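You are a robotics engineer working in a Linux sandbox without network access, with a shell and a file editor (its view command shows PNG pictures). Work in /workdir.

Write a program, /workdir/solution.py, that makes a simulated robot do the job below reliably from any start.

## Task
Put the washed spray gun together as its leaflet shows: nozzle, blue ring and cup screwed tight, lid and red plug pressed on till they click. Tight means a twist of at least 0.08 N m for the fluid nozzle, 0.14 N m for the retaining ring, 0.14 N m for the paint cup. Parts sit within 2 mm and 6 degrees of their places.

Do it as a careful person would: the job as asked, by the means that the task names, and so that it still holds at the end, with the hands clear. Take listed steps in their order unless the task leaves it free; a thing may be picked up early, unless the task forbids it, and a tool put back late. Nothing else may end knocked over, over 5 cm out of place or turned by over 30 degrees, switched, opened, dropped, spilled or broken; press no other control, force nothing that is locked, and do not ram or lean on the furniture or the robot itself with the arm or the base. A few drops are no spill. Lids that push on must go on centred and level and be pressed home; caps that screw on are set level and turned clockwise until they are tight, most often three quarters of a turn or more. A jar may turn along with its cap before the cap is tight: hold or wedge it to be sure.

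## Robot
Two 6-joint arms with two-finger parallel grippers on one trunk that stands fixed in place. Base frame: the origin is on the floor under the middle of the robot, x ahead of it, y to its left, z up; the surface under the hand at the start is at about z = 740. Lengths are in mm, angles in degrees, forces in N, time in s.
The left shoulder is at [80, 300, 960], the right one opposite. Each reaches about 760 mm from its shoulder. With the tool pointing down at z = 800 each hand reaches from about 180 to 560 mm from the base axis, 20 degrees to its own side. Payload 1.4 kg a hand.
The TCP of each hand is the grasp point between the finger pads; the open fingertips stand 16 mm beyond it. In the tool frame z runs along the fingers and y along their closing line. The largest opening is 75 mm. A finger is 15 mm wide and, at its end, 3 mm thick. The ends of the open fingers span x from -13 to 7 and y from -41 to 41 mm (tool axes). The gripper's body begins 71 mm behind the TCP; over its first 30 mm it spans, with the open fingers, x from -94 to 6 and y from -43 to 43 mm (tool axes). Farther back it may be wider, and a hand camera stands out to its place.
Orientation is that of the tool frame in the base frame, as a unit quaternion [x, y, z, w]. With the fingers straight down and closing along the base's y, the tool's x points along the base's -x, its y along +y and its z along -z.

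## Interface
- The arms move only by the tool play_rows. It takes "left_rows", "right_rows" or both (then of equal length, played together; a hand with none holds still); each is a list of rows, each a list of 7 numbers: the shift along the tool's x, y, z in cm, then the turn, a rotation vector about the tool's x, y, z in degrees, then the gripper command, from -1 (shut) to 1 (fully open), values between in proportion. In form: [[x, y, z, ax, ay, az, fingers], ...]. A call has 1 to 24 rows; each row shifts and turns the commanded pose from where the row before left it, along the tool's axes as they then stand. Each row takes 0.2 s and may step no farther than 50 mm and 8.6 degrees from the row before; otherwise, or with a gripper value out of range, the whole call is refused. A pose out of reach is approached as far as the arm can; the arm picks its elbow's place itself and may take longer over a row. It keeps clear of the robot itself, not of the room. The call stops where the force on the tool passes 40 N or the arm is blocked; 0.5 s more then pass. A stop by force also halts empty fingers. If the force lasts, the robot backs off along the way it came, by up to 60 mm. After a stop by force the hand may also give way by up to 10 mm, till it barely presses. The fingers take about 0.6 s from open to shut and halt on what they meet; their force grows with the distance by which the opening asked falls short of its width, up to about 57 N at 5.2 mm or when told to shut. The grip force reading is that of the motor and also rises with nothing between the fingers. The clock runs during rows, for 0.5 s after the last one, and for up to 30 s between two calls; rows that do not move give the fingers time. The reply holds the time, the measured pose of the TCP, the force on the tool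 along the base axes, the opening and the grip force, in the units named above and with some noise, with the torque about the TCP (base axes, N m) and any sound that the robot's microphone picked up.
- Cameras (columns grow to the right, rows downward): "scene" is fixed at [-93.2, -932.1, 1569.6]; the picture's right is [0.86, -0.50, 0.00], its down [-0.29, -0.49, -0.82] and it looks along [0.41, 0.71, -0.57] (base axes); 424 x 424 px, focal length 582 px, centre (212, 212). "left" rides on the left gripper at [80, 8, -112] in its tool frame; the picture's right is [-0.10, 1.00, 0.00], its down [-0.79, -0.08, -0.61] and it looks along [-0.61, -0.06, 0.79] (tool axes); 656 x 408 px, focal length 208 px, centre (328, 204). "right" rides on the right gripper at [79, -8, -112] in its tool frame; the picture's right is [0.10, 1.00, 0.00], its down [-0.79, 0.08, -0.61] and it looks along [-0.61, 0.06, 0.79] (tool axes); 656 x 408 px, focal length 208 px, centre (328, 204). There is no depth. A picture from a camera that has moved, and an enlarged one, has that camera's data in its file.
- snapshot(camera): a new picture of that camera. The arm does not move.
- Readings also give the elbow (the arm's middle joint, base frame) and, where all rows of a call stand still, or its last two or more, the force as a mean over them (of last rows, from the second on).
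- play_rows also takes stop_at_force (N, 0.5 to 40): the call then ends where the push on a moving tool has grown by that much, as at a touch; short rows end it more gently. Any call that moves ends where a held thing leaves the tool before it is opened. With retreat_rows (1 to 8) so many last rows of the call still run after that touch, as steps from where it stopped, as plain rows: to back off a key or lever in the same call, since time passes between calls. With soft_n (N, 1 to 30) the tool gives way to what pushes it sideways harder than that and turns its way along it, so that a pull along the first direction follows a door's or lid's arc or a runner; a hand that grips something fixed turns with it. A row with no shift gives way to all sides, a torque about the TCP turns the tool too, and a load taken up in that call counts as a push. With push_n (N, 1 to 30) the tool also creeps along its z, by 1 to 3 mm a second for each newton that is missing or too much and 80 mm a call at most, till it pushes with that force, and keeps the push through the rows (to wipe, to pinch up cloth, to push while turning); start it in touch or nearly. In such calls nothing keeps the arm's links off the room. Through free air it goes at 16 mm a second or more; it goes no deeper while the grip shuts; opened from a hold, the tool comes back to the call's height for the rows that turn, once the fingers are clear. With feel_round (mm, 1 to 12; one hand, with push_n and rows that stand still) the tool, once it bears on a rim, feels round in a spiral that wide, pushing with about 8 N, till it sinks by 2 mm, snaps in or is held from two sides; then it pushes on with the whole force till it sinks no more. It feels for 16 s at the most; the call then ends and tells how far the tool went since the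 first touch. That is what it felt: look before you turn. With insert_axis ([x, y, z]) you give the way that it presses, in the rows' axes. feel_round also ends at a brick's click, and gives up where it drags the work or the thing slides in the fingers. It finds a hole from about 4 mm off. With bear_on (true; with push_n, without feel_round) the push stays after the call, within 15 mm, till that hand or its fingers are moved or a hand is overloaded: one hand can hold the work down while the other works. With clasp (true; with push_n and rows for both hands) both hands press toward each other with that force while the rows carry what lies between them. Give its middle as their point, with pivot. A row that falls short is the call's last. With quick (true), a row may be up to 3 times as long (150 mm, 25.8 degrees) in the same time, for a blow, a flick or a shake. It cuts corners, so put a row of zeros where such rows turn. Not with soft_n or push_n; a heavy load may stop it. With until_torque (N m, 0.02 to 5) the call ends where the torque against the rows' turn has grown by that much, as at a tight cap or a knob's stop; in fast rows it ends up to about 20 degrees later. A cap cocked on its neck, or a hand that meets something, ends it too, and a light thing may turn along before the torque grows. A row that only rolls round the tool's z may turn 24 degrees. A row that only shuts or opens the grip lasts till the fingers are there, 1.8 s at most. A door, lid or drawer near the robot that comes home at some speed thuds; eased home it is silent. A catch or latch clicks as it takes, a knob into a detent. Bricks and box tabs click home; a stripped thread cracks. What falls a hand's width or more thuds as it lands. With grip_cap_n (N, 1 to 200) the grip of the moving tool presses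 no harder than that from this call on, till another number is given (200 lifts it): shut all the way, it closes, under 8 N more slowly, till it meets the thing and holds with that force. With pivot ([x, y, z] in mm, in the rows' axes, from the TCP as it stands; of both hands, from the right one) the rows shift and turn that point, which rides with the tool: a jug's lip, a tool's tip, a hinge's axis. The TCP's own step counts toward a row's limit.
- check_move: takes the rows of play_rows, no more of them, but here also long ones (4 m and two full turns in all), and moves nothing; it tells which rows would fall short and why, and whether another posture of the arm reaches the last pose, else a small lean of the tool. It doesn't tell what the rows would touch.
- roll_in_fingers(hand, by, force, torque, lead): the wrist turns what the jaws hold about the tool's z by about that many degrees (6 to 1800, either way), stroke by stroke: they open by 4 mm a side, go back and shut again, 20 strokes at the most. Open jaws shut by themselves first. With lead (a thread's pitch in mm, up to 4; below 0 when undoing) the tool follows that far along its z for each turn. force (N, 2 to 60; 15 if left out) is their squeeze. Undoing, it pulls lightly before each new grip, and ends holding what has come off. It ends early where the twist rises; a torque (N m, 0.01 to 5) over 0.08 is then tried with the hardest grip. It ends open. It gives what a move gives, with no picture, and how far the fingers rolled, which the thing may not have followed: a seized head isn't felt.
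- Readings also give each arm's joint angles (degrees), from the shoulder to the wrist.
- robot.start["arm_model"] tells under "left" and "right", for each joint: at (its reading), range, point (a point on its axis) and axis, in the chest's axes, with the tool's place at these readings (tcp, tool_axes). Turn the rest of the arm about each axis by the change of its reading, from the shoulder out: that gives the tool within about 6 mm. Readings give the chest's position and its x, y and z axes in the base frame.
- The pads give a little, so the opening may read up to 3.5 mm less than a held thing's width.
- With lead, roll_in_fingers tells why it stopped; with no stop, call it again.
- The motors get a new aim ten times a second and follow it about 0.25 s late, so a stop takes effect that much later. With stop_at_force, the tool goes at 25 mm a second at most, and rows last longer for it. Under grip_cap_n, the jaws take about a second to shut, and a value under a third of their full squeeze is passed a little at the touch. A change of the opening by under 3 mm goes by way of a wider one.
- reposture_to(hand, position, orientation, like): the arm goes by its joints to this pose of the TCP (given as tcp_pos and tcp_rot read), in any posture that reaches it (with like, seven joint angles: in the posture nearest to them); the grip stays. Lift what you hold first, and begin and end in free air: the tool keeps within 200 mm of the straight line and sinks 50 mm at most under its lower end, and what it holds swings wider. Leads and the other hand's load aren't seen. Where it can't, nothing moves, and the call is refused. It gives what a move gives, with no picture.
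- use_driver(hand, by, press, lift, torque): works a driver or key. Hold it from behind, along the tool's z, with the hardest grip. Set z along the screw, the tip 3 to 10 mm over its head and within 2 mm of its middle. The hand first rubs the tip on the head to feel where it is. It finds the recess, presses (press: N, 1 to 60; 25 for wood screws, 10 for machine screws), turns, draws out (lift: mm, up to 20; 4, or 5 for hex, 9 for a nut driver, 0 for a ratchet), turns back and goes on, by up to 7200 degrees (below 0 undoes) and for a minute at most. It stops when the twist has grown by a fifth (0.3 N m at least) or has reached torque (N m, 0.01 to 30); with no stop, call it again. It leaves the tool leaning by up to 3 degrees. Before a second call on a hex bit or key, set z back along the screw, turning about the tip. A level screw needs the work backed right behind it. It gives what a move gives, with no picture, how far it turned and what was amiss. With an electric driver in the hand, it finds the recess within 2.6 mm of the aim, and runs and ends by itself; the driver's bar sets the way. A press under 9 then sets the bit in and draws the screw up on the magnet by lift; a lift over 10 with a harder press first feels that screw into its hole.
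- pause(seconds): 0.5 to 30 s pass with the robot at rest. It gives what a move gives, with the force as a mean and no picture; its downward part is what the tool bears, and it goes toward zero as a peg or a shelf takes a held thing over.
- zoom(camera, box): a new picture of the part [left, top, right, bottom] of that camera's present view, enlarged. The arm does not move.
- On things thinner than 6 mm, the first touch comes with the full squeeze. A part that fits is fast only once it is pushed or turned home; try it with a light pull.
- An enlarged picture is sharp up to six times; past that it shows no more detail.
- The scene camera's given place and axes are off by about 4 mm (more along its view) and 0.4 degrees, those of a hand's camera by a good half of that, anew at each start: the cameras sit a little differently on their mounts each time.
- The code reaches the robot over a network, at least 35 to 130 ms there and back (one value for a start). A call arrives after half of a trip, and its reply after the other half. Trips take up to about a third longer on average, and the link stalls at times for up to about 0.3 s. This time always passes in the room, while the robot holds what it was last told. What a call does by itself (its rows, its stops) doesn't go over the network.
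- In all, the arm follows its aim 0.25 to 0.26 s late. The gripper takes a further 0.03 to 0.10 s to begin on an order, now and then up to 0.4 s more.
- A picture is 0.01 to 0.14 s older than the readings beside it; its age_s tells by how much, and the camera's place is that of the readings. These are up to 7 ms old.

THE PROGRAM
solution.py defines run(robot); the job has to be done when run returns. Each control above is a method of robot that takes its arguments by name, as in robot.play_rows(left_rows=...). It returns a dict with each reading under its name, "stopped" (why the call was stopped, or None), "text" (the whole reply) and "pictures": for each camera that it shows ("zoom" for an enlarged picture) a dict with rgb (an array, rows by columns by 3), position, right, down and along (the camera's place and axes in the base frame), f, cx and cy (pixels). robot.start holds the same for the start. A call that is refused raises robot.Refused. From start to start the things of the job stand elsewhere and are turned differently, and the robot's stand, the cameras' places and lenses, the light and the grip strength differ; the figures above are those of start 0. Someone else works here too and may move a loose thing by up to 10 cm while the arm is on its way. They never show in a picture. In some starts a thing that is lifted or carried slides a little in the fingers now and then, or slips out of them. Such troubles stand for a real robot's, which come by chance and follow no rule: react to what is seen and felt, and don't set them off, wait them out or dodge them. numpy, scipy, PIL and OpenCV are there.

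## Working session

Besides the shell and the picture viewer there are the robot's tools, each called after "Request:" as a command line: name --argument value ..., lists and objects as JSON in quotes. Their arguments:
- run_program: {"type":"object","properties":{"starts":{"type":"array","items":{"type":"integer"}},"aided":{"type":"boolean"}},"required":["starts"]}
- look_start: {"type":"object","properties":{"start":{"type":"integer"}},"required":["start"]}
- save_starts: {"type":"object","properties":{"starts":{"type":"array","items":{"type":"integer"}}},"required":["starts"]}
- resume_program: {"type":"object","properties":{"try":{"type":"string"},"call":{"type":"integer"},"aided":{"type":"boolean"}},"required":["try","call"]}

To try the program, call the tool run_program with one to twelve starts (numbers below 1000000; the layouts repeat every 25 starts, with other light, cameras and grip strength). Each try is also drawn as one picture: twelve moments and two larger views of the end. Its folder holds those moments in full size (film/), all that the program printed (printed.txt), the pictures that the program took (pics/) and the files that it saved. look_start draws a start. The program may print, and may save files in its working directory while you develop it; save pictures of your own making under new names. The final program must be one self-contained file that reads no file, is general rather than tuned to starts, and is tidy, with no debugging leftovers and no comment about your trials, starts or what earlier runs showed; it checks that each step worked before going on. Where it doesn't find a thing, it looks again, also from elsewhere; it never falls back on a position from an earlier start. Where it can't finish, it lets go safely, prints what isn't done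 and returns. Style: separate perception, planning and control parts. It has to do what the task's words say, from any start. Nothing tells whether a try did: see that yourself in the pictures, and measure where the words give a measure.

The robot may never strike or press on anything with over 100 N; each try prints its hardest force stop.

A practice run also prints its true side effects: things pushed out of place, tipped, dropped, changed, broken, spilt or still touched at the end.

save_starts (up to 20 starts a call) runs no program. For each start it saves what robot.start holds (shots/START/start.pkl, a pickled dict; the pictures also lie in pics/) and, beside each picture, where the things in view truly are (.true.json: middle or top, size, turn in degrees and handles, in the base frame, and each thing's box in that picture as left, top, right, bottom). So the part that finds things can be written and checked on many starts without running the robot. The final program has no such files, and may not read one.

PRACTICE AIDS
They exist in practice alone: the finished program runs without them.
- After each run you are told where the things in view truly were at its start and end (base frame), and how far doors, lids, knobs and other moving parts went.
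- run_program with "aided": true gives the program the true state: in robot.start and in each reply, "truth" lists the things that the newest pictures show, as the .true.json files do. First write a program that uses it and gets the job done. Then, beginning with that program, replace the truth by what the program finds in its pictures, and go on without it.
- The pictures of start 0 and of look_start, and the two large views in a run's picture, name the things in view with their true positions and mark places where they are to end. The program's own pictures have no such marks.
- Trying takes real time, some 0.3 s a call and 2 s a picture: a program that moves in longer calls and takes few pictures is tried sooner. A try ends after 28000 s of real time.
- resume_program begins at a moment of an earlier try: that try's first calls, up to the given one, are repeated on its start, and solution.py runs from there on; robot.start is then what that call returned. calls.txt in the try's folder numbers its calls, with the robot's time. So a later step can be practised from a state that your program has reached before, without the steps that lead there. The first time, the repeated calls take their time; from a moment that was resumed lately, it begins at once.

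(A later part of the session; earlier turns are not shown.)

```bash
cd /workdir && cat src/a_geom.py src/e_parts.py
```

```text
"""Puts the spray gun together as its leaflet shows.

Lengths are in mm and angles in degrees, in the base frame unless said otherwise.
"""
import itertools
from dataclasses import dataclass, field, replace

import cv2
import numpy as np
from scipy.sparse.csgraph import connected_components
from scipy.spatial import ConvexHull
from scipy.spatial.transform import Rotation

# =====================================================================================
# Geometry and kinematics
# =====================================================================================

UP = np.array([0.0, 0.0, 1.0])
RAD = np.pi / 180
HANDS = ("left", "right")
SIDE = {"left": 1.0, "right": -1.0}


def unit(v):
    v = np.asarray(v, float)
    return v / np.linalg.norm(v, axis=-1, keepdims=True)


def skew(v):
    """Cross-product matrices of one or many vectors."""
    v = np.asarray(v, float)
    s = np.zeros(v.shape[:-1] + (3, 3))
    s[..., 0, 1], s[..., 0, 2], s[..., 1, 2] = -v[..., 2], v[..., 1], -v[..., 0]
    return s - np.swapaxes(s, -1, -2)


def turn(rotvec):
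    """Rotation matrix of a rotation vector in degrees."""
    return cv2.Rodrigues(np.asarray(rotvec, float) * RAD)[0]


def rotvec(matrix):
    """Rotation vector, in degrees, of a rotation matrix."""
    return Rotation.from_matrix(matrix).as_rotvec(degrees=True)


def nearest_rotation(matrix):
    u, _, vt = np.linalg.svd(matrix)
    return u @ vt


def angle_between(a, b):
    return np.degrees(np.arccos(np.clip(unit(a) @ unit(b), -1, 1)))


def bearing(v):
    return np.degrees(np.arctan2(v[1], v[0]))


def wrap(angle, period=360.0):
    return (angle + period / 2) % period - period / 2


def level_way(heading):
    return np.array([np.cos(heading * RAD), np.sin(heading * RAD), 0.0])


@dataclass
class Pose:
    """A place p and axes R (columns)."""
    p: np.ndarray
    R: np.ndarray

    def __matmul__(self, other):
        return Pose(self.p + self.R @ other.p, self.R @ other.R)

    def inverse(self):
        return Pose(-self.R.T @ self.p, self.R.T)

    def out(self, points):
        """From this frame into its parent."""
        return np.asarray(points, float) @ self.R.T + self.p

    def into(self, points):
        """From the parent into this frame."""
        return (np.asarray(points, float) - self.p) @ self.R

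    def shifted(self, by):
        return Pose(self.p + by, self.R)

    def turned(self, by, about):
        r = turn(by)
        return Pose(about + r @ (self.p - about), r @ self.R)


def tool_axes(heading, lean, roll=0.0):
    """Fingers pointing down, leaned by `lean` toward `heading`; with no roll they close level."""
    down = np.diag([-1.0, 1.0, -1.0])
    return turn([0, 0, heading]) @ turn([0, -lean, 0]) @ down @ turn([0, 0, roll])


def tool_heading(tool):
    return bearing(np.cross(tool.R[:, 1], UP))


@dataclass
class Posture:
    """An arm at some joint angles: its tool, and a point on and the direction of each joint's axis."""
    tool: Pose
    points: np.ndarray
    axes: np.ndarray

    def jacobian(self, point=None):
        """Shift of a point on the tool (mm) and turn of the tool (degrees) per degree of each joint."""
        lever = (self.tool.p if point is None else point) - self.points
        return np.vstack([(skew(self.axes) @ lever[..., None])[..., 0].T * RAD, self.axes.T])

    def weight(self):
        """Rough torque (N m) of the arm's own weight on each joint."""
        points = self.points
        centres = np.vstack([(points[[0, 1, 2, 4, 5]] + points[[0, 2, 3, 4, 5]]) / 2, self.tool.out([-40, 0, -100])])
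        borne = np.triu(np.tile([0, 14.4, 9.6, 4.6, 3.9, 7.8], (6, 1)))
        lever = (borne @ centres - borne.sum(1)[:, None] * points) / 1000
        return self.axes[:, 1] * lever[:, 0] - self.axes[:, 0] * lever[:, 1]


class Chain:
    """The six joints of one arm, as the robot describes them."""
    USED = [0, 1, 3, 4, 5, 6]

    def __init__(self, start, hand):
        model = start["arm_model"][hand]
        chest = np.round(start["chest position"])
        self.at = np.array(model["at"])[self.USED]
        self.range = np.array(model["range"])[self.USED]
        self.home = Posture(Pose(np.array(model["tcp"]) + chest, nearest_rotation(np.array(model["tool_axes"]).T)),
                            np.array(model["point"])[self.USED] + chest, unit(np.array(model["axis"])[self.USED]))
        self.shoulder, self.crosses = self.home.points[0], skew(self.home.axes)

    def posture(self, q):
        home, angles = self.home, ((q - self.at) * RAD)[:, None, None]
        links = np.tile(np.eye(4), (6, 1, 1))
        links[:, :3, :3] += np.sin(angles) * self.crosses + (1 - np.cos(angles)) * (self.crosses @ self.crosses)
        links[:, :3, 3] = home.points - (links[:, :3, :3] @ home.points[..., None])[..., 0]
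        links = np.array(list(itertools.accumulate(links, np.matmul)))
        turns, shifts = links[:, :3, :3], links[:, :3, 3]
        return Posture(Pose(shifts[-1], turns[-1]) @ home.tool,
                       (turns @ home.points[..., None])[..., 0] + shifts, (turns @ home.axes[..., None])[..., 0])

    def pose(self, q):
        return self.posture(q).tool

    def solve(self, goal, guess, forward=None):
        """Joint angles near the guess that give this pose, or None. forward: the pose for given angles, if not the chain's own."""
        q = np.array(guess, float)
        for _ in range(24):
            posture = self.posture(q)
            tool = forward(q) if forward else posture.tool
            miss = np.r_[goal.p - tool.p, cv2.Rodrigues(goal.R @ tool.R.T)[0].ravel() / RAD]
            if np.abs(miss).max() < (0.02 if forward else 0.002):
                return q
            jac = posture.jacobian()
            step = np.linalg.solve(jac.T @ jac + 1e-3 * np.eye(6), jac.T @ miss)
            q += step * min(1.0, 20 / np.abs(step).max())
        return None

    def margin(self, q):
        """How far the nearest joint is from its end."""
        return np.minimum(q - self.range[:, 0], self.range[:, 1] - q).min()


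class ArmModel:
    """Where a hand and its camera truly are for given motor readings.

    Its parameters: six joint offsets, three compliances (shoulder, elbow, wrist), the play of the joints,
    a shift of the hand, and the shift and turn of the camera on its mount. The offsets come with a shift of
    their own, which keeps the TCP true at home. The joints make these shifts together, so they stray far
    from their readings when the arm is stretched.
    """
    PRIOR = np.r_[np.zeros(6), 0.035, 0.04, 0.3, 0.12, np.zeros(9)]
    SPREAD = np.r_[0.6, 0.6, 0.6, 3, 3, 3, 0.015, 0.025, 0.07, 0.04, 4, 4, 4, 2, 2, 2, 0.2, 0.2, 0.2]
    OF_JOINTS = 13      # so many of them bear on the joints

    def __init__(self, start, hand):
        self.chain = Chain(start, hand)
        self.given_mount = self.chain.home.tool.inverse() @ camera_pose(start["pictures"][hand])
        self.home_shifts = self.chain.home.jacobian()[:3]
        self.params = self.PRIOR.copy()
        self.stand = Pose(np.zeros(3), np.eye(3))       # sets the robot upright over the bench
        self.trim = np.zeros(3)                         # a local correction, from the last look at the gun

    def error_basis(self, q, slack):
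        """Joint errors per unit of each parameter. slack: where each link rests in its play, -1 to 1."""
        posture = self.chain.posture(q)
        load, shifts = posture.weight(), np.linalg.inv(posture.jacobian())[:, :3]
        held = np.tanh(load / 0.15)
        basis = np.hstack([np.eye(6) - shifts @ self.home_shifts, np.zeros((6, 4)), shifts])
        basis[1, 6], basis[2, 7], basis[3:, 8] = load[1], load[2], load[3:]
        basis[:, 9] = held + (1 - np.abs(held)) * slack * [1, 1, 1, 0.5, 0.5, 0.5]
        return basis

    def errors(self, q, slack=0.0):
        return self.error_basis(q, slack) @ self.params[:self.OF_JOINTS]

    def tool(self, q, slack=0.0):
        return (self.stand @ self.chain.pose(q + self.errors(q, slack))).shifted(self.trim)

    def joints(self, q):
        """A point on the axis of each joint."""
        return self.stand.out(self.chain.posture(q + self.errors(q)).points)

    def mount(self):
        shift, tilt = self.params[self.OF_JOINTS:].reshape(2, 3)
        return Pose(self.given_mount.p + shift, turn(tilt) @ self.given_mount.R)

    def bend(self, q):
        """The angle of the elbow, read or true, whichever is the straighter."""
        return q[2] + min(self.errors(q)[2], 0)

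    def motor_angles(self, goal, guess, slack=0.0):
        """The readings at which the tool truly has this pose, or None."""
        q = self.chain.solve(goal, guess, lambda q: self.tool(q, slack))
        return q if q is not None and self.bend(q) > 26 else None


def camera_pose(picture):
    axes = np.array([picture["right"], picture["down"], picture["along"]], float).T
    return Pose(np.array(picture["position"], float), nearest_rotation(axes))


@dataclass
class View:
    """A picture of a hand's camera, with the state of the arm that took it."""
    rgb: np.ndarray
    f: float
    centre: np.ndarray
    hand: str
    q: np.ndarray
    slack: np.ndarray
    opening: float
    tool: Pose = None
    camera: Pose = None
    foreign: tuple = None       # the pose and opening of the other hand, where that is in the picture

    def project(self, points):
        """Pixels and depths of points."""
        local = self.camera.into(points)
        depth = np.maximum(local[..., 2:], 1e-6)
        return self.f * local[..., :2] / depth + self.centre, local[..., 2]

    def rays(self, pixels):
        xy = (np.asarray(pixels, float) - self.centre) / self.f
        return unit(np.concatenate([xy, np.ones_like(xy[..., :1])], -1)) @ self.camera.R.T

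    def redraw(self, image, plane, size, smoothing=cv2.INTER_LINEAR):
        """A picture of this view on another plane; zero where it shows nothing. plane: the way from the camera for (column, row, 1)."""
        lens = np.array([[self.f, 0, self.centre[0]], [0, self.f, self.centre[1]], [0, 0, 1]])
        mapping = lens @ self.camera.R.T @ plane
        drawn = cv2.warpPerspective(image, mapping, size, flags=smoothing | cv2.WARP_INVERSE_MAP)
        rows, columns = np.ogrid[:size[1], :size[0]]
        drawn[mapping[2, 0] * columns + mapping[2, 1] * rows + mapping[2, 2] < 20] = 0
        return drawn

    def shows(self, pixels, border=0):
        height, width = self.rgb.shape[:2]
        u, v = pixels[..., 0], pixels[..., 1]
        return (u >= border) & (v >= border) & (u <= width - 1 - border) & (v <= height - 1 - border)


def box_corners(x, y, z):
    return np.array([[a, b, c] for a in x for b in y for c in z], float)


FINGER_SECTIONS = ((16, -6.5, 7, 2.6), (-6, -26, 7, 8.5), (-58, -70, 7, 40), (-72, -70, 7, 40))    # z, x from, x to, thickness
FINGER_CORNER = np.array([7.0, 0.0, 16.0])      # the lowest point of the fingers when the hand leans


def hand_solids(opening):
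    """Convex pieces of the gripper, in the tool frame: the tips and roots of the fingers, and the body."""
    solids = []
    for sections in (FINGER_SECTIONS[:2], FINGER_SECTIONS[1:]):
        for side in (1, -1):
            solids.append(np.array([(x, side * (opening / 2 + y), z) for z, low, high, thick in sections
                                    for x, y in ((low, 0), (high, 0), (low + thick / 8, thick), (high - thick / 3, thick))]))
    return solids + [box_corners((-94, 6), (-45, 45), (-69, -101)), box_corners((-78, -10), (-34, 34), (-100, -190))]


def hand_mask(view, grow):
    """True where the camera's own hand may cover the picture, grown by so many pixels."""
    mask = np.zeros(view.rgb.shape[:2], np.uint8)
    for solid in hand_solids(view.opening):
        pixels = np.clip(view.project(view.tool.out(solid))[0], -2e4, 2e4)
        cv2.fillConvexPoly(mask, cv2.convexHull(np.round(pixels).astype(np.int32)), 1)
    return cv2.dilate(mask, np.ones((2 * grow + 1,) * 2, np.uint8)) > 0


# =====================================================================================
# The spray gun and its parts
# =====================================================================================

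def hexagon_edges(across_flats, height):
    """Edges of a hexagonal prism with two of its corners on the x axis."""
    angles = np.radians(np.arange(0, 420, 60))
    corners = np.c_[np.cos(angles), np.sin(angles)] * across_flats / np.sqrt(3)
    level = [[[*corners[i], z], [*corners[i + 1], z]] for i in range(6) for z in (0, height)]
    return np.array(level + [[[*corner, 0], [*corner, height]] for corner in corners[:6]])


def horn_edges(foot, top, half_width, low, high):
    """Edges of two horns on the x axis; foot and top are their spans along it."""
    edges = []
    for s in (1, -1):
        for y in (half_width, -half_width):
            edges += [[(s * a, y, low), (s * b, y, high)] for a, b in zip(foot, top)]
            edges.append([(s * x, y, high) for x in top])
        edges += [[(s * x, half_width, high), (s * x, -half_width, high)] for x in top]
    return np.array(edges, float)


@dataclass
class Blob:
    """The bulk of a thing as it looks from afar: a drum or tube of one colour."""
    colour: str
    radius: float
    low: float
    high: float
    hole: float = 0.0


# The two places on the gun that take parts; heights count from their tops.
HEAD = Shape([(0, -43), (14, -43), (18, -34.8), (18, -22.5), (16.8, -20.7), (7, -20.7), (7, -9.5), (5.8, -8.1), (3.7, -8.1), (3.7, -2), (3, 0), (0, 0)],
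             rims=(2, 3, 4, 7, 10), plain=(1, 8))
INLET = Shape([(0, -30.5), (10.5, -30.5), (10.5, -12.2), (6.9, -12.2), (6.9, -2), (6.2, 0), (5.1, 0), (4.6, -0.5), (4.6, -14), (0, -14)],
              rims=(1, 2, 5, 6))
HEAD_BLOB, INLET_BLOB = Blob("steel", 15, -70, -18), Blob("yellow", 8, -32, -6)
HEAD_HEIGHT = 181.0                 # of the gun on its stand
INLET_FROM_HEAD = (85.0, -52.5)     # how far aside and how much higher


@dataclass(eq=False)
class Part:
    """A loose part. Heights on it count from its lowest point, heights on the gun from the top of its place."""
    name: str
    shape: Shape
    blob: Blob
    place: str
    width: float        # where the fingers take it
    pinch: float        # the height of the fingers' lowest corner on it
    squeeze: float      # N
    entry: float        # where it first meets what it goes on or into
    rest: float         # how far it can be lowered
    seat: float         # where it ends
    fit: str = "set"    # set, screw or press
    torque: float = 0.0                 # N m; well over what makes it tight, since friction blurs the reading
    holder: tuple = ()                  # how high it stands in its holder, and the height of that holder

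    @property
    def feet(self):
        """The heights above the table at which it may stand."""
        return [*self.holder[:1], 0.0]

    @property
    def by_flats(self):
        return self.shape.period == 60

    @property
    def lined_up(self):
        """Whether it has to stand in line with the gun."""
        return self.shape.period == 180


PARTS = {part.name: part for part in (      # in the leaflet's order
    Part("gasket", Shape([(7.3, 0), (16.5, 0), (16.5, 3.6), (16.3, 3.8), (8.1, 3.8), (7.3, 3.2)], rims=(1, 3, 4)),
         Blob("white", 15, 0, 4, hole=8), "head", width=33, pinch=-2.5, squeeze=8, entry=-8, rest=-17.5, seat=-20.7, holder=(16, 8)),
    Part("baffle", Shape([(7.5, 0), (16.5, 0), (16.5, 8.2), (16.1, 8.6), (8, 8.6), (7.5, 8.1)], rims=(1, 3, 4)),
         Blob("black", 15, 0, 8), "head", width=33, pinch=1.8, squeeze=15, entry=-8, rest=-16.7, seat=-16.7),
    Part("nozzle", Shape([(0, 0), (9.4, 0), (9.4, 10), (8.5, 10), (8.5, 12), (1.25, 20.2), (1.25, 22.4), (0, 22.4)],
                         rims=(3, 6), lines=hexagon_edges(19, 10), period=60, plain=(1,)),
         Blob("steel", 8, 2, 14), "head", width=19, pinch=2.5, squeeze=20, entry=0, rest=-5, seat=-8.1, fit="screw", torque=0.3),
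    Part("air cap", Shape([(2.1, 0), (16.5, 0), (16.5, 4), (14.4, 4), (14.4, 20.2), (11.8, 24), (2.1, 24)], rims=(1, 2, 5, 6), soft=(4,),
                          lines=horn_edges((7.5, 13.4), (10.9, 13.2), 3.4, 24, 34.3), period=180,
                          blocks=(((8.3, -3.4, 24), (13.2, 3.4, 34.3)), ((-13.2, -3.4, 24), (-8.3, 3.4, 34.3)))),
         Blob("yellow", 13, 2, 25), "head", width=28.6, pinch=6, squeeze=15, entry=4, rest=-8.1, seat=-8.1),
    Part("ring", Shape([(18.5, 0), (21.2, 0), (22, 2.2), (22, 18.1), (19.35, 24), (14.8, 24), (14.8, 20.4), (18.5, 20.4)], rims=(1, 4, 5), soft=(2, 3)),
         Blob("blue", 20, 2, 22), "head", width=44, pinch=4, squeeze=20, entry=6, rest=-20.6, seat=-24.4, fit="screw", torque=0.42),
    Part("filter", Shape([(0, 0), (2.9, 0), (4.25, 2.4), (4.25, 11), (6, 11), (6, 26), (4.3, 28), (0, 28)], rims=(4, 6), soft=(1, 2)),
         Blob("yellow", 5, 12, 27), "inlet", width=12, pinch=14, squeeze=10, entry=0, rest=-11, seat=-11, holder=(11, 22)),
    Part("cup", Shape([(9, 0), (11, 0), (11, 14.3), (25, 32.3), (25, 85), (23.3, 85), (23.3, 32.3), (9, 14.3)], rims=(1, 4, 5), soft=(3,)),
         Blob("steel", 23, 35, 83), "inlet", width=50, pinch=45, squeeze=20, entry=0, rest=-9, seat=-12.2, fit="screw", torque=0.42, holder=(8, 22)),
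    Part("strainer", Shape([(0, 0), (20, 0), (21.5, 2), (21.5, 12), (25, 12), (25, 21), (18.9, 21), (18.9, 2), (0, 2)], rims=(2, 4, 5, 6)),
         Blob("green", 24, 8, 20, hole=17), "inlet", width=50, pinch=13.5, squeeze=12, entry=72.8, rest=60.8, seat=60.8),
    Part("lid", Shape([(25.5, 0), (28.5, 0), (28.5, 15.9), (26, 18.5), (7, 18.5), (7, 22), (3.9, 22), (3, 21), (3, 15), (25.5, 15)],
                      rims=(1, 2, 3, 4, 5, 6)),
         Blob("black", 26, 0, 17), "inlet", width=57, pinch=3, squeeze=25, entry=81.8, rest=67.8, seat=66.4, fit="press"),
    Part("plug", Shape([(0, 0), (1.8, 0), (2.9, 1.5), (2.9, 6), (6.85, 6), (6.85, 16.7), (5.5, 18.1), (0, 18.1)], rims=(4, 6), soft=(2,)),
         Blob("red", 6, 7, 17), "inlet", width=14, pinch=8, squeeze=20, entry=88.4, rest=83.4, seat=82.4, fit="press", holder=(6, 12)),
)}
```

```bash
cd /workdir && cat src/d_fit.py src/f_survey.py
```

```text
# =====================================================================================
# Perception: fitting the outline of a shape to pictures
# =====================================================================================

@dataclass(eq=False)
class Shape:
    """A turned body: its cross-section as (radius, height) corners, going out and up round the solid.

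    rims names the corners that show as edges, soft those that show only in outline; lines are further straight edges; blocks are
    boxes (low corner, high corner) that stand on it. Its edges repeat every `period` degrees.
    """
    profile: list
    rims: tuple
    soft: tuple = ()
    lines: np.ndarray = field(default_factory=lambda: np.zeros((0, 2, 3)))
    blocks: tuple = ()
    period: float = 0.0
    plain: tuple = ()       # sides of the profile whose outline is not to be used

    CELL = 0.1

    def __post_init__(self):
        self.profile = np.array(self.profile, float)
        corners = np.vstack([self.profile[:, 1:], np.reshape(self.blocks, (-1, 3))[:, 2:], self.lines.reshape(-1, 3)[:, 2:]])
        self.radius = max(self.profile[:, 0].max(), np.linalg.norm(self.lines[..., :2], axis=-1).max(initial=0))
        self.bottom, self.top = corners.min(), corners.max()
        self.middle = np.array([0, 0, (self.bottom + self.top) / 2])
        self.reach = np.hypot(self.radius, (self.top - self.bottom) / 2)
        cells = np.round((self.profile - [0, self.bottom]) / self.CELL).astype(np.int32) + [0, 1]
        self.solid = np.zeros(cells.max(0)[::-1] + 3, np.uint8)
        cv2.fillPoly(self.solid, [cells], 1)
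        self.core = cv2.erode(self.solid, np.ones((5, 5), np.uint8))

    def contains(self, local, core=False):
        table = self.core if core else self.solid
        row = np.clip(np.round((local[..., 2] - self.bottom) / self.CELL).astype(int) + 1, 0, len(table) - 1)
        column = np.minimum(np.round(np.hypot(local[..., 0], local[..., 1]) / self.CELL).astype(int), table.shape[1] - 1)
        inside = table[row, column] > 0
        for low, high in self.blocks:
            inside |= ((local > np.add(low, 0.2 * core)) & (local < np.subtract(high, 0.2 * core))).all(-1)
        return inside

    def distance(self, local):
        """From points in the shape's frame to its turned body; negative inside."""
        flat = np.c_[np.hypot(local[:, 0], local[:, 1]), local[:, 2]][:, None] - self.profile
        sides = np.roll(self.profile, -1, 0) - self.profile
        along = np.clip((flat * sides).sum(2) / (sides ** 2).sum(1), 0, 1)
        gap = np.linalg.norm(flat - along[..., None] * sides, axis=2).min(1)
        return np.where(self.contains(local), -gap, gap)

    def hides(self, local, eye, core=False):
        """Which points, in the shape's frame, lie behind it as seen from the eye."""
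        way = unit(eye - local)
        nearest = ((self.middle - local) * way).sum(-1)
        steps = np.maximum(nearest - self.reach, 0.3)[:, None] + np.linspace(0, 2 * self.reach, 120)
        return self.contains(local[:, None] + way[:, None] * steps[..., None], core).any(1)

    def outline(self, eye, spacing):
        """Points and directions of the edges that the eye, in the shape's frame, sees."""
        points, ways = [], []
        sides = np.roll(self.profile, -1, 0) - self.profile
        for n, (r, z) in enumerate(self.profile):
            a = np.linspace(0, 2 * np.pi, max(12, int(2 * np.pi * r / spacing)), endpoint=False)
            if n not in self.rims:      # a soft corner shows only where the surface turns away from the eye
                out = eye[0] * np.cos(a) + eye[1] * np.sin(a) - r
                facing = [dz * out - dr * (eye[2] - z) > 0 for dr, dz in sides[[n - 1, n]]]
                a = a[(facing[0] != facing[1]) & (n in self.soft)]
            points.append(np.c_[r * np.cos(a), r * np.sin(a), np.full(len(a), z)])
            ways.append(np.c_[-np.sin(a), np.cos(a), np.zeros(len(a))])
        lines = list(self.lines)
        for n, ((r0, z0), (r1, z1)) in enumerate(zip(self.profile, self.profile[1:])):
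            if z1 - z0 > 0.5 and n not in self.plain:
                cosine = (r0 + (r1 - r0) / (z1 - z0) * (eye[2] - z0)) / max(np.hypot(*eye[:2]), 1e-6)
                for a in np.arctan2(eye[1], eye[0]) + np.array([1, -1]) * np.arccos(cosine) if abs(cosine) < 0.95 else ():
                    lines.append(np.array([[r * np.cos(a), r * np.sin(a), z] for r, z in ((r0, z0), (r1, z1))]))
        for a, b in lines:
            count = max(1, int(np.linalg.norm(b - a) / spacing))
            points.append(a + (b - a) * ((np.arange(count) + 0.5) / count)[:, None])
            ways.append(np.tile(unit(b - a), (count, 1)))
        points, ways = np.vstack(points), np.vstack(ways)
        seen = ~self.hides(points, eye, core=True)
        return points[seen], ways[seen]


@dataclass(eq=False)
class Body:
    shape: Shape
    pose: Pose

    @property
    def middle(self):
        return self.pose.out(self.shape.middle)

    @property
    def axis(self):
        return self.pose.R[:, 2]

    @property
    def yaw(self):
        return bearing(self.pose.R[:, 0])

    def turned(self, by):
        return Body(self.shape, self.pose.turned(by, self.middle))


class Stack:
    """Bodies that sit on one another and are fitted as one shape."""
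    period = 0.0

    def __init__(self, members):
        self.members = members
        self.bottom = min(m.pose.p[2] + m.shape.bottom for m in members)
        self.top = max(m.pose.p[2] + m.shape.top for m in members)
        self.radius = max(m.shape.radius for m in members)
        self.middle = np.array([0, 0, (self.bottom + self.top) / 2])
        self.reach = np.hypot(self.radius, (self.top - self.bottom) / 2)

    def hides(self, local, eye, core=False, but=None):
        hidden = np.zeros(len(local), bool)
        for m in self.members:
            if m is not but:
                hidden |= m.shape.hides(m.pose.into(local), m.pose.into(eye), core)
        return hidden

    def outline(self, eye, spacing):
        points, ways = [], []
        for m in self.members:
            local, along = m.shape.outline(m.pose.into(eye), spacing)
            seen = ~self.hides(m.pose.out(local), eye, core=True, but=m)
            points.append(m.pose.out(local[seen]))
            ways.append(along[seen] @ m.pose.R.T)
        return np.vstack(points), np.vstack(ways)


def upright(place, yaw=0.0):
    return Pose(np.array(place, float), turn([0, 0, yaw]))


def hand_hides(tool, opening, eye, points, clearance=1.0):
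    """Which points a hand hides from the eye."""
    hidden = np.zeros(len(points), bool)
    local, eye = tool.into(points), tool.into(eye)
    for solid in hand_solids(opening):
        faces = ConvexHull(solid).equations
        at_eye, at_point = faces[:, :3] @ eye + faces[:, 3] - clearance, local @ faces[:, :3].T + faces[:, 3] - clearance
        with np.errstate(divide="ignore", invalid="ignore"):
            crossing = at_eye / (at_eye - at_point)
        enters = np.where(at_eye > 0, np.where(at_point > 0, np.inf, crossing), 0).max(1)
        leaves = np.where((at_eye <= 0) & (at_point > 0), crossing, 1).min(1)
        hidden |= enters < leaves
    return hidden


def in_sight(view, points, others=()):
    """Which points are in the picture, hidden neither by a hand nor by these other bodies."""
    pixels, depth = view.project(points)
    seen = (depth > 20) & view.shows(pixels, 3)
    for tool, opening in [(view.tool, view.opening)] + [view.foreign] * bool(view.foreign):
        seen &= ~hand_hides(tool, opening, view.camera.p, points)
    for other in others:
        seen &= ~other.shape.hides(other.pose.into(points), other.pose.into(view.camera.p))
    return seen


def seen_outline(view, body, spacing, others=()):
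    """The body's edge points in the base frame that the view shows, their pixels and the edge normals there."""
    local, ways = body.shape.outline(body.pose.into(view.camera.p), spacing)
    points = body.pose.out(local)
    pixels, depth = view.project(points)
    along = view.project(points + 0.05 * ways @ body.pose.R.T)[0] - pixels
    keep = in_sight(view, points, others) & (np.linalg.norm(along, axis=1) > 0.01 * view.f / np.abs(depth))
    along = unit(along[keep])
    return points[keep], pixels[keep], np.c_[along[:, 1], -along[:, 0]]


def toned(view, blur):
    """The picture with its dark tones spread, smoothed."""
    return cv2.GaussianBlur(np.sqrt(view.rgb.astype(np.float32) + 6), (0, 0), blur)


def sample(image, pixels):
    return cv2.remap(image, pixels.astype(np.float32), None, cv2.INTER_LINEAR, borderMode=cv2.BORDER_REPLICATE)


class EdgeMap:
    """How strongly an edge of each direction runs through each place of a view, from 0 to 1."""
    BINS = 12

    def __init__(self, view, shrink):
        self.shrink = max(1.0, shrink)
        image = toned(view, 0.7 * self.shrink)
        size = (np.array(image.shape[1::-1]) / self.shrink).astype(int)
        image = sample(image, np.dstack(np.meshgrid(np.arange(size[0]), np.arange(size[1]))) * self.shrink)
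        gx, gy = (cv2.Sobel(image, -1, dx, 1 - dx, scale=1 / 8) for dx in (1, 0))
        across = [np.linalg.norm(gx * np.cos(a) + gy * np.sin(a), axis=2) for a in np.arange(self.BINS) * np.pi / self.BINS]
        faint = max(0.12, 3 * np.percentile(across[0], 40))
        maps = []
        for n in range(self.BINS):
            clean = np.maximum(across[n] - 1.5 * across[(n + self.BINS // 2) % self.BINS], 0)
            maps.append(np.pad(clean / (clean + faint), 1))
        self.maps = np.array(maps)

    def response(self, pixels, normals, moves):
        """The summed response of an outline under each of these moves (pixels)."""
        bins = np.round(np.arctan2(normals[:, 1], normals[:, 0]) / np.pi * self.BINS).astype(int) % self.BINS
        steps, index = np.unique(np.round(moves / self.shrink) @ [1, 1j], return_inverse=True)
        cells = np.round(pixels / self.shrink + np.c_[steps.real, steps.imag][:, None]).astype(int) + 1
        cells = np.clip(cells, 0, np.array(self.maps.shape[:0:-1]) - 1)
        return self.maps[bins, cells[..., 1], cells[..., 0]].sum(1)[index]


def search(views, bodies, spans, others=()):
    """The best of these trial bodies, moved by up to the spans along x, y and z to where its outline meets the most edges."""
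    cell = float(np.clip(bodies[0].shape.reach / 28, 0.35, 1.0))
    maps = [EdgeMap(view, cell * view.f / max(view.project(bodies[0].middle)[1], 20)) for view in views]
    shifts = np.stack(np.meshgrid(*[cell * np.arange(-int(span / cell), int(span / cell) + 1) for span in spans]), -1).reshape(-1, 3)
    far = ((shifts / (np.array(spans) + 1e-6)) ** 2).sum(1)
    shifts, far = shifts[far <= 1], far[far <= 1]
    best, best_score = bodies[0], 0.0
    for body in bodies:
        scores = -0.03 * far
        for view, edges in zip(views, maps):
            _, pixels, normals = seen_outline(view, body, 2.5 * cell, others)
            moves = view.project(body.middle + shifts)[0] - view.project(body.middle)[0]
            scores += edges.response(pixels, normals, moves) / max(len(pixels), 20) / len(views)
        if scores.max() > best_score:
            best, best_score = Body(body.shape, body.pose.shifted(shifts[scores.argmax()])), scores.max()
    return best


def edge_candidates(image, pixels, normals, reach, width):
    """For each outline point, the offsets along its normal and the strengths of its three best edges."""
    offsets = np.arange(-np.ceil(reach) - 1.5, np.ceil(reach) + 2, 0.5)
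    line = pixels[:, None] + normals[:, None] * offsets[:, None]
    along = np.c_[-normals[:, 1], normals[:, 0]][:, None]
    colours = sum(sample(image, line + along * s * width) for s in (-1, -0.5, 0, 0.5, 1)) / 5
    slope = np.linalg.norm(colours[:, 2:] - colours[:, :-2], axis=2)
    before, here, after = slope[:, :-2], slope[:, 1:-1], slope[:, 2:]
    peaks = np.where((here > before) & (here >= after), here, 0)
    top = np.argsort(-peaks, axis=1)[:, :3]
    before, here, after, peaks = (np.take_along_axis(a, top, 1) for a in (before, here, after, peaks))
    finer = 0.25 * (after - before) / np.maximum(2 * here - before - after, 1e-6)
    faint = max(0.05, 2.5 * np.percentile(slope, 30))
    return offsets[2:-2][top] + np.clip(finer, -0.25, 0.25), peaks ** 2 / (peaks ** 2 + faint ** 2)


@dataclass
class Fit:
    body: Body
    support: float      # the share of the outline that lies on edges
    count: int          # how many outline points were in sight


def refine(views, body, spread, others=(), reach=1.5):
    """Moves the body till its outline lies on the views' edges.

    spread: how far its middle may shift along x, y, z and it may turn about them. reach: how far to look for edges.
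    """
    first = body
    spread = np.array(spread, float) * [1, 1, 1, 1, 1, bool(body.shape.period)] + 1e-4
    spacing = float(np.clip(body.shape.reach / 30, 0.35, 1.0))
    scales = [view.f / max(view.project(body.middle)[1], 20) for view in views]
    images = [toned(view, float(np.clip(0.13 * scale, 0.7, 1.2))) for view, scale in zip(views, scales)]
    for wide in (reach, 0.6 * reach, 0.6, 0.45):
        rows, offsets, strengths, tolerance = [], [], [], []
        for view, image, scale in zip(views, images, scales):
            points, pixels, normals = seen_outline(view, body, spacing, others)
            if len(points) == 0:
                continue
            local = view.camera.into(points)
            pull = np.c_[normals, -(normals * local[:, :2]).sum(1) / local[:, 2]] / local[:, 2:] @ view.camera.R.T * view.f / scale
            rows.append(np.c_[pull, np.cross(points - body.middle, pull) * RAD])
            found, strength = edge_candidates(image, pixels, normals, max(wide * scale, 2), 0.5 * spacing * scale)
            offsets.append(found / scale)
            strengths.append(strength)
            tolerance.append(np.full(len(points), max(0.12, 0.45 / scale)))
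        if sum(map(len, rows)) < 10:
            return Fit(first, 0.0, 0)
        votes = np.concatenate([np.full(len(r), 1 / max(len(r), 50)) for r in rows])     # each view counts alike
        rows, offsets, strengths, tolerance = (np.concatenate(a) for a in (rows, offsets, strengths, tolerance))
        so_far = np.r_[body.middle - first.middle, rotvec(body.pose.R @ first.pose.R.T)]
        change = np.zeros(6)
        for share in (0.6, 0.45, 0.33, 0.25, 0.18, 0.18):
            sigma = np.maximum(tolerance, share * wide)[:, None]
            likely = strengths * np.exp(-0.5 * ((offsets - (rows @ change)[:, None]) / sigma) ** 2)
            weights = likely / (likely.sum(1, keepdims=True) + 0.15) / (3 * sigma) ** 2
            information = rows.T @ (rows * weights.sum(1)[:, None]) + np.diag(spread ** -2)
            change = np.linalg.solve(information, rows.T @ (weights * offsets).sum(1) - so_far / spread ** 2)
        body = Body(body.shape, body.pose.turned(change[3:], body.middle).shifted(change[:3]))
    near = np.abs(offsets - (rows @ change)[:, None]) < 2 * tolerance[:, None]
    return Fit(body, float(np.average((strengths * near).max(1), weights=votes)), len(rows))


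# =====================================================================================
# Perception: where things stand on the table
# =====================================================================================

COLOURS = {     # usual tones and their spread
    "white": ((0.0, -0.04, 0.7), (0.05, 0.06, 0.25)),
    "black": ((-0.03, 0.02, -0.8), (0.06, 0.06, 0.35)),
    "steel": ((-0.04, -0.03, -0.25), (0.07, 0.09, 0.45)),
    "yellow": ((0.2, -0.95, -0.4), (0.1, 0.3, 0.5)),
    "blue": ((-0.65, 0.45, -0.9), (0.3, 0.2, 0.6)),
    "green": ((-0.65, -0.4, -0.4), (0.25, 0.15, 0.5)),
    "red": ((0.95, -0.12, -0.35), (0.3, 0.15, 0.4)),
}
WOOD = ((0.18, -0.3, -0.05), (0.08, 0.12, 0.35))


def colour_shares(view, palette, names):
    """For each named colour and each pixel, how surely it has that colour; 'table' names the bare table."""
    colours = cv2.GaussianBlur(palette.tones(view), (0, 0), float(np.clip(view.f / 500, 0.6, 1.5)))

    def likeness(usual, spread):
        return np.exp(-0.5 * (((colours - np.float32(usual)) / np.float32(spread)) ** 2).sum(2))

    bare, wood = likeness(palette.table + [0, 0, -0.1], (0.05, 0.05, 0.25)), likeness(*WOOD)
    likes = [None if name == "table" else likeness(*COLOURS[name]) for name in names]
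    return [bare / (bare + 0.05) if like is None else like / (like + bare + wood + 0.05) for like in likes]


class Volume:
    """The space over the table in cells, each with the share of the views that see each colour through it."""

    def __init__(self, views, palettes, table, names, grid, height):
        self.grid, self.table = grid, table
        self.heights = np.arange(grid.cell / 2, height, grid.cell)
        sums = np.zeros((len(names) + 1, len(self.heights), *grid.shape), np.float32)
        for view in views:
            free = np.float32(~hand_mask(view, 4))
            images = [free * share for share in colour_shares(view, palettes[view.hand], names)] + [free]
            nearness = np.float32(view.f / 208 * 300 ** 2 / (((grid.places - view.camera.p[:2]) ** 2).sum(2) + (view.camera.p[2] - table) ** 2))
            for first in range(0, len(images), 4):
                group = np.dstack(images[first:first + 4])
                for n, height in enumerate(self.heights):
                    laid = grid.lay(view, group, table + height).reshape(*grid.shape, -1)
                    sums[first:first + 4, n] += np.moveaxis(laid, 2, 0) * nearness
        self.seen = sums[-1]
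        sums[:-1] /= self.seen + 0.1
        self.shares = dict(zip(names, sums[:-1]))

    def slab(self, colour, low, high):
        layers = np.abs(self.heights - (low + high) / 2) <= max(high - low, self.grid.cell) / 2
        return self.shares[colour][layers].mean(0) if layers.any() else np.zeros(self.grid.shape, np.float32)

    def blob_scores(self, blob, foot):
        """How well a blob of one colour, and no more of that colour round it, fits at each cell, with its foot at this height."""
        size = int((blob.radius + 14) / self.grid.cell)
        offsets = (np.indices((2 * size + 1,) * 2) - size) * self.grid.cell
        radii, quarters = np.hypot(*offsets), np.round(np.arctan2(*offsets) / (np.pi / 2)) % 4

        def mean(slab, where):
            return cv2.filter2D(slab, -1, where / where.sum())

        body = (radii >= blob.hole) & (radii <= blob.radius)
        shell = (radii > blob.radius + 6) & (radii < blob.radius + 14)
        slab = self.slab(blob.colour, foot + blob.low, foot + blob.high)
        above = self.slab(blob.colour, foot + blob.high + 8, foot + blob.high + 20)
        around = [mean(slab, shell & (quarters == n)) for n in range(4)] + [mean(above, body)]
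        return mean(slab, body) - 0.5 * np.mean(around, 0) - 0.5 * np.max(around, 0)

    def candidates(self, blob, feet, taken=False, count=4):
        """The likeliest places of a blob's foot, as (score, place), the best first. taken: cells that something else explains."""
        scores = np.array([self.blob_scores(blob, foot) for foot in feet])
        best, found = scores.max(0) - 0.3 * taken, []
        for _ in range(count):
            cell = np.unravel_index(best.argmax(), best.shape)
            apart = np.linalg.norm(self.grid.places - self.grid.places[cell], axis=2)
            weights = np.maximum(best - best[cell] + 0.1 * abs(best[cell]) + 1e-6, 0) * (apart < 8)
            place = np.tensordot(weights, self.grid.places) / weights.sum()
            found.append((float(best[cell]), np.array([*place, self.table + feet[scores[:, cell[0], cell[1]].argmax()]])))
            best[apart < blob.radius + 10] = -1
        return found

    def gun_candidates(self, count=4):
        """The likeliest tops of the gun's head and inlet, as (score, head, inlet), the best first."""
        aside, higher = INLET_FROM_HEAD
        feet, found = HEAD_HEIGHT + np.arange(-6, 7, 3.0), []
        columns = self.blob_scores(HEAD_BLOB, HEAD_HEIGHT)
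        for score, inlet in self.candidates(INLET_BLOB, feet + higher, count=2 * count):
            ring = np.abs(np.linalg.norm(self.grid.places - inlet[:2], axis=2) - aside) < 5
            cell = np.unravel_index(np.where(ring, columns, -1).argmax(), ring.shape)
            head = np.array([*self.grid.places[cell], self.table + HEAD_HEIGHT])
            found.append((score + columns[cell], head, np.array([*inlet[:2], head[2] + higher])))
        return sorted(found, key=lambda entry: -entry[0])[:count]

    def hidden(self):
        """The cells through which hardly any view sees the bare table."""
        return (self.shares["table"] < 0.15) & (self.seen > 0.5)

    def covered(self, obstacles, margin, heights=(10,)):
        """The cells over which, at one of these heights, an obstacle is within the margin."""
        cells = np.zeros(self.grid.shape, bool)
        for obstacle, height in itertools.product(obstacles, heights):
            points = np.dstack([self.grid.places, np.full(self.grid.shape, self.table + height)]).reshape(-1, 3)
            cells |= Room([obstacle]).distance(points).reshape(self.grid.shape) < margin
        return cells

    def guesses(self, parts, taken):
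        """For each part, the places where it may stand, the likeliest first. taken: cells that something else explains."""
        hidden = np.pad(np.uint8(self.hidden()[1]), 20, mode="edge")
        large = cv2.dilate(cv2.erode(hidden, np.ones((27, 27), np.uint8)), np.ones((39, 39), np.uint8))[20:-20, 20:-20] > 0
        taken, found = taken | large, {}
        for part in sorted(parts, key=lambda p: (p.blob.colour == "steel", -p.blob.radius)):
            found[part.name] = [place for _, place in self.candidates(part.blob, part.feet, taken)]
            taken = taken | (np.linalg.norm(self.grid.places - found[part.name][0][:2], axis=2) < part.shape.radius + 3)
        return found

    def clutter(self, explained, holders):
        """Boxes round whatever else hides the table from all sides. Those round these holders get their heights."""
        hidden = self.hidden()
        footprint = cv2.morphologyEx(np.uint8(hidden[1] & ~explained), cv2.MORPH_OPEN, np.ones((3, 3), np.uint8))
        count, labels = cv2.connectedComponents(footprint)
        boxes = []
        for cells in (labels == n for n in range(1, count)):
            middle, size, yaw = cv2.minAreaRect(np.float32(self.grid.places[cells]))
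            known = [h.shape.top for h in holders if np.linalg.norm(self.grid.places[cells] - h.pose.p[:2], axis=1).min() < 25]
            height = max(known, default=min(30, self.grid.cell * np.cumprod(hidden[:, cells].mean(1) > 0.5).sum()))
            if cells.sum() >= 20 and np.prod(size) < 2 * cells.sum() * self.grid.cell ** 2:
                x, y = np.array(size) / 2 + 2
                boxes.append(block(upright([*middle, self.table], yaw), (-x, x), (-y, y), (0, height)))
        return boxes


def find_boards(points, table):
    """Slabs round the flat things, such as leaflets, on which many of these points lie."""
    points, boards = points[points[:, 2] > table + 10], []
    chance = np.random.default_rng(0)
    while len(points) > 25:
        trios = points[chance.integers(len(points), size=(300, 3))]
        normals = unit(np.cross(trios[:, 1] - trios[:, 0], trios[:, 2] - trios[:, 0]) + 1e-9)
        near = np.abs(normals @ points.T - (normals * trios[:, 0]).sum(1)[:, None]) < 3
        on = near[near.sum(1).argmax()]
        groups = connected_components(np.linalg.norm(points[on, None] - points[on], axis=2) < 70)[1]
        on[on] = groups == np.bincount(groups).argmax()
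        if on.sum() < 25:
            break
        middle = points[on].mean(0)
        normal = np.linalg.svd(points[on] - middle, full_matrices=False)[2][2]
        level = unit(np.cross(UP, normal))
        frame = Pose(middle, np.array([level, np.cross(normal, level), normal]).T)
        local = frame.into(points[on])
        low, high = local.min(0) - [15, 30, 2], local.max(0) + [15, 30, 2]
        boards.append(block(frame, *zip(low, high)))
        points = points[Room(boards[-1:]).distance(points) > 10]
    return boards
```

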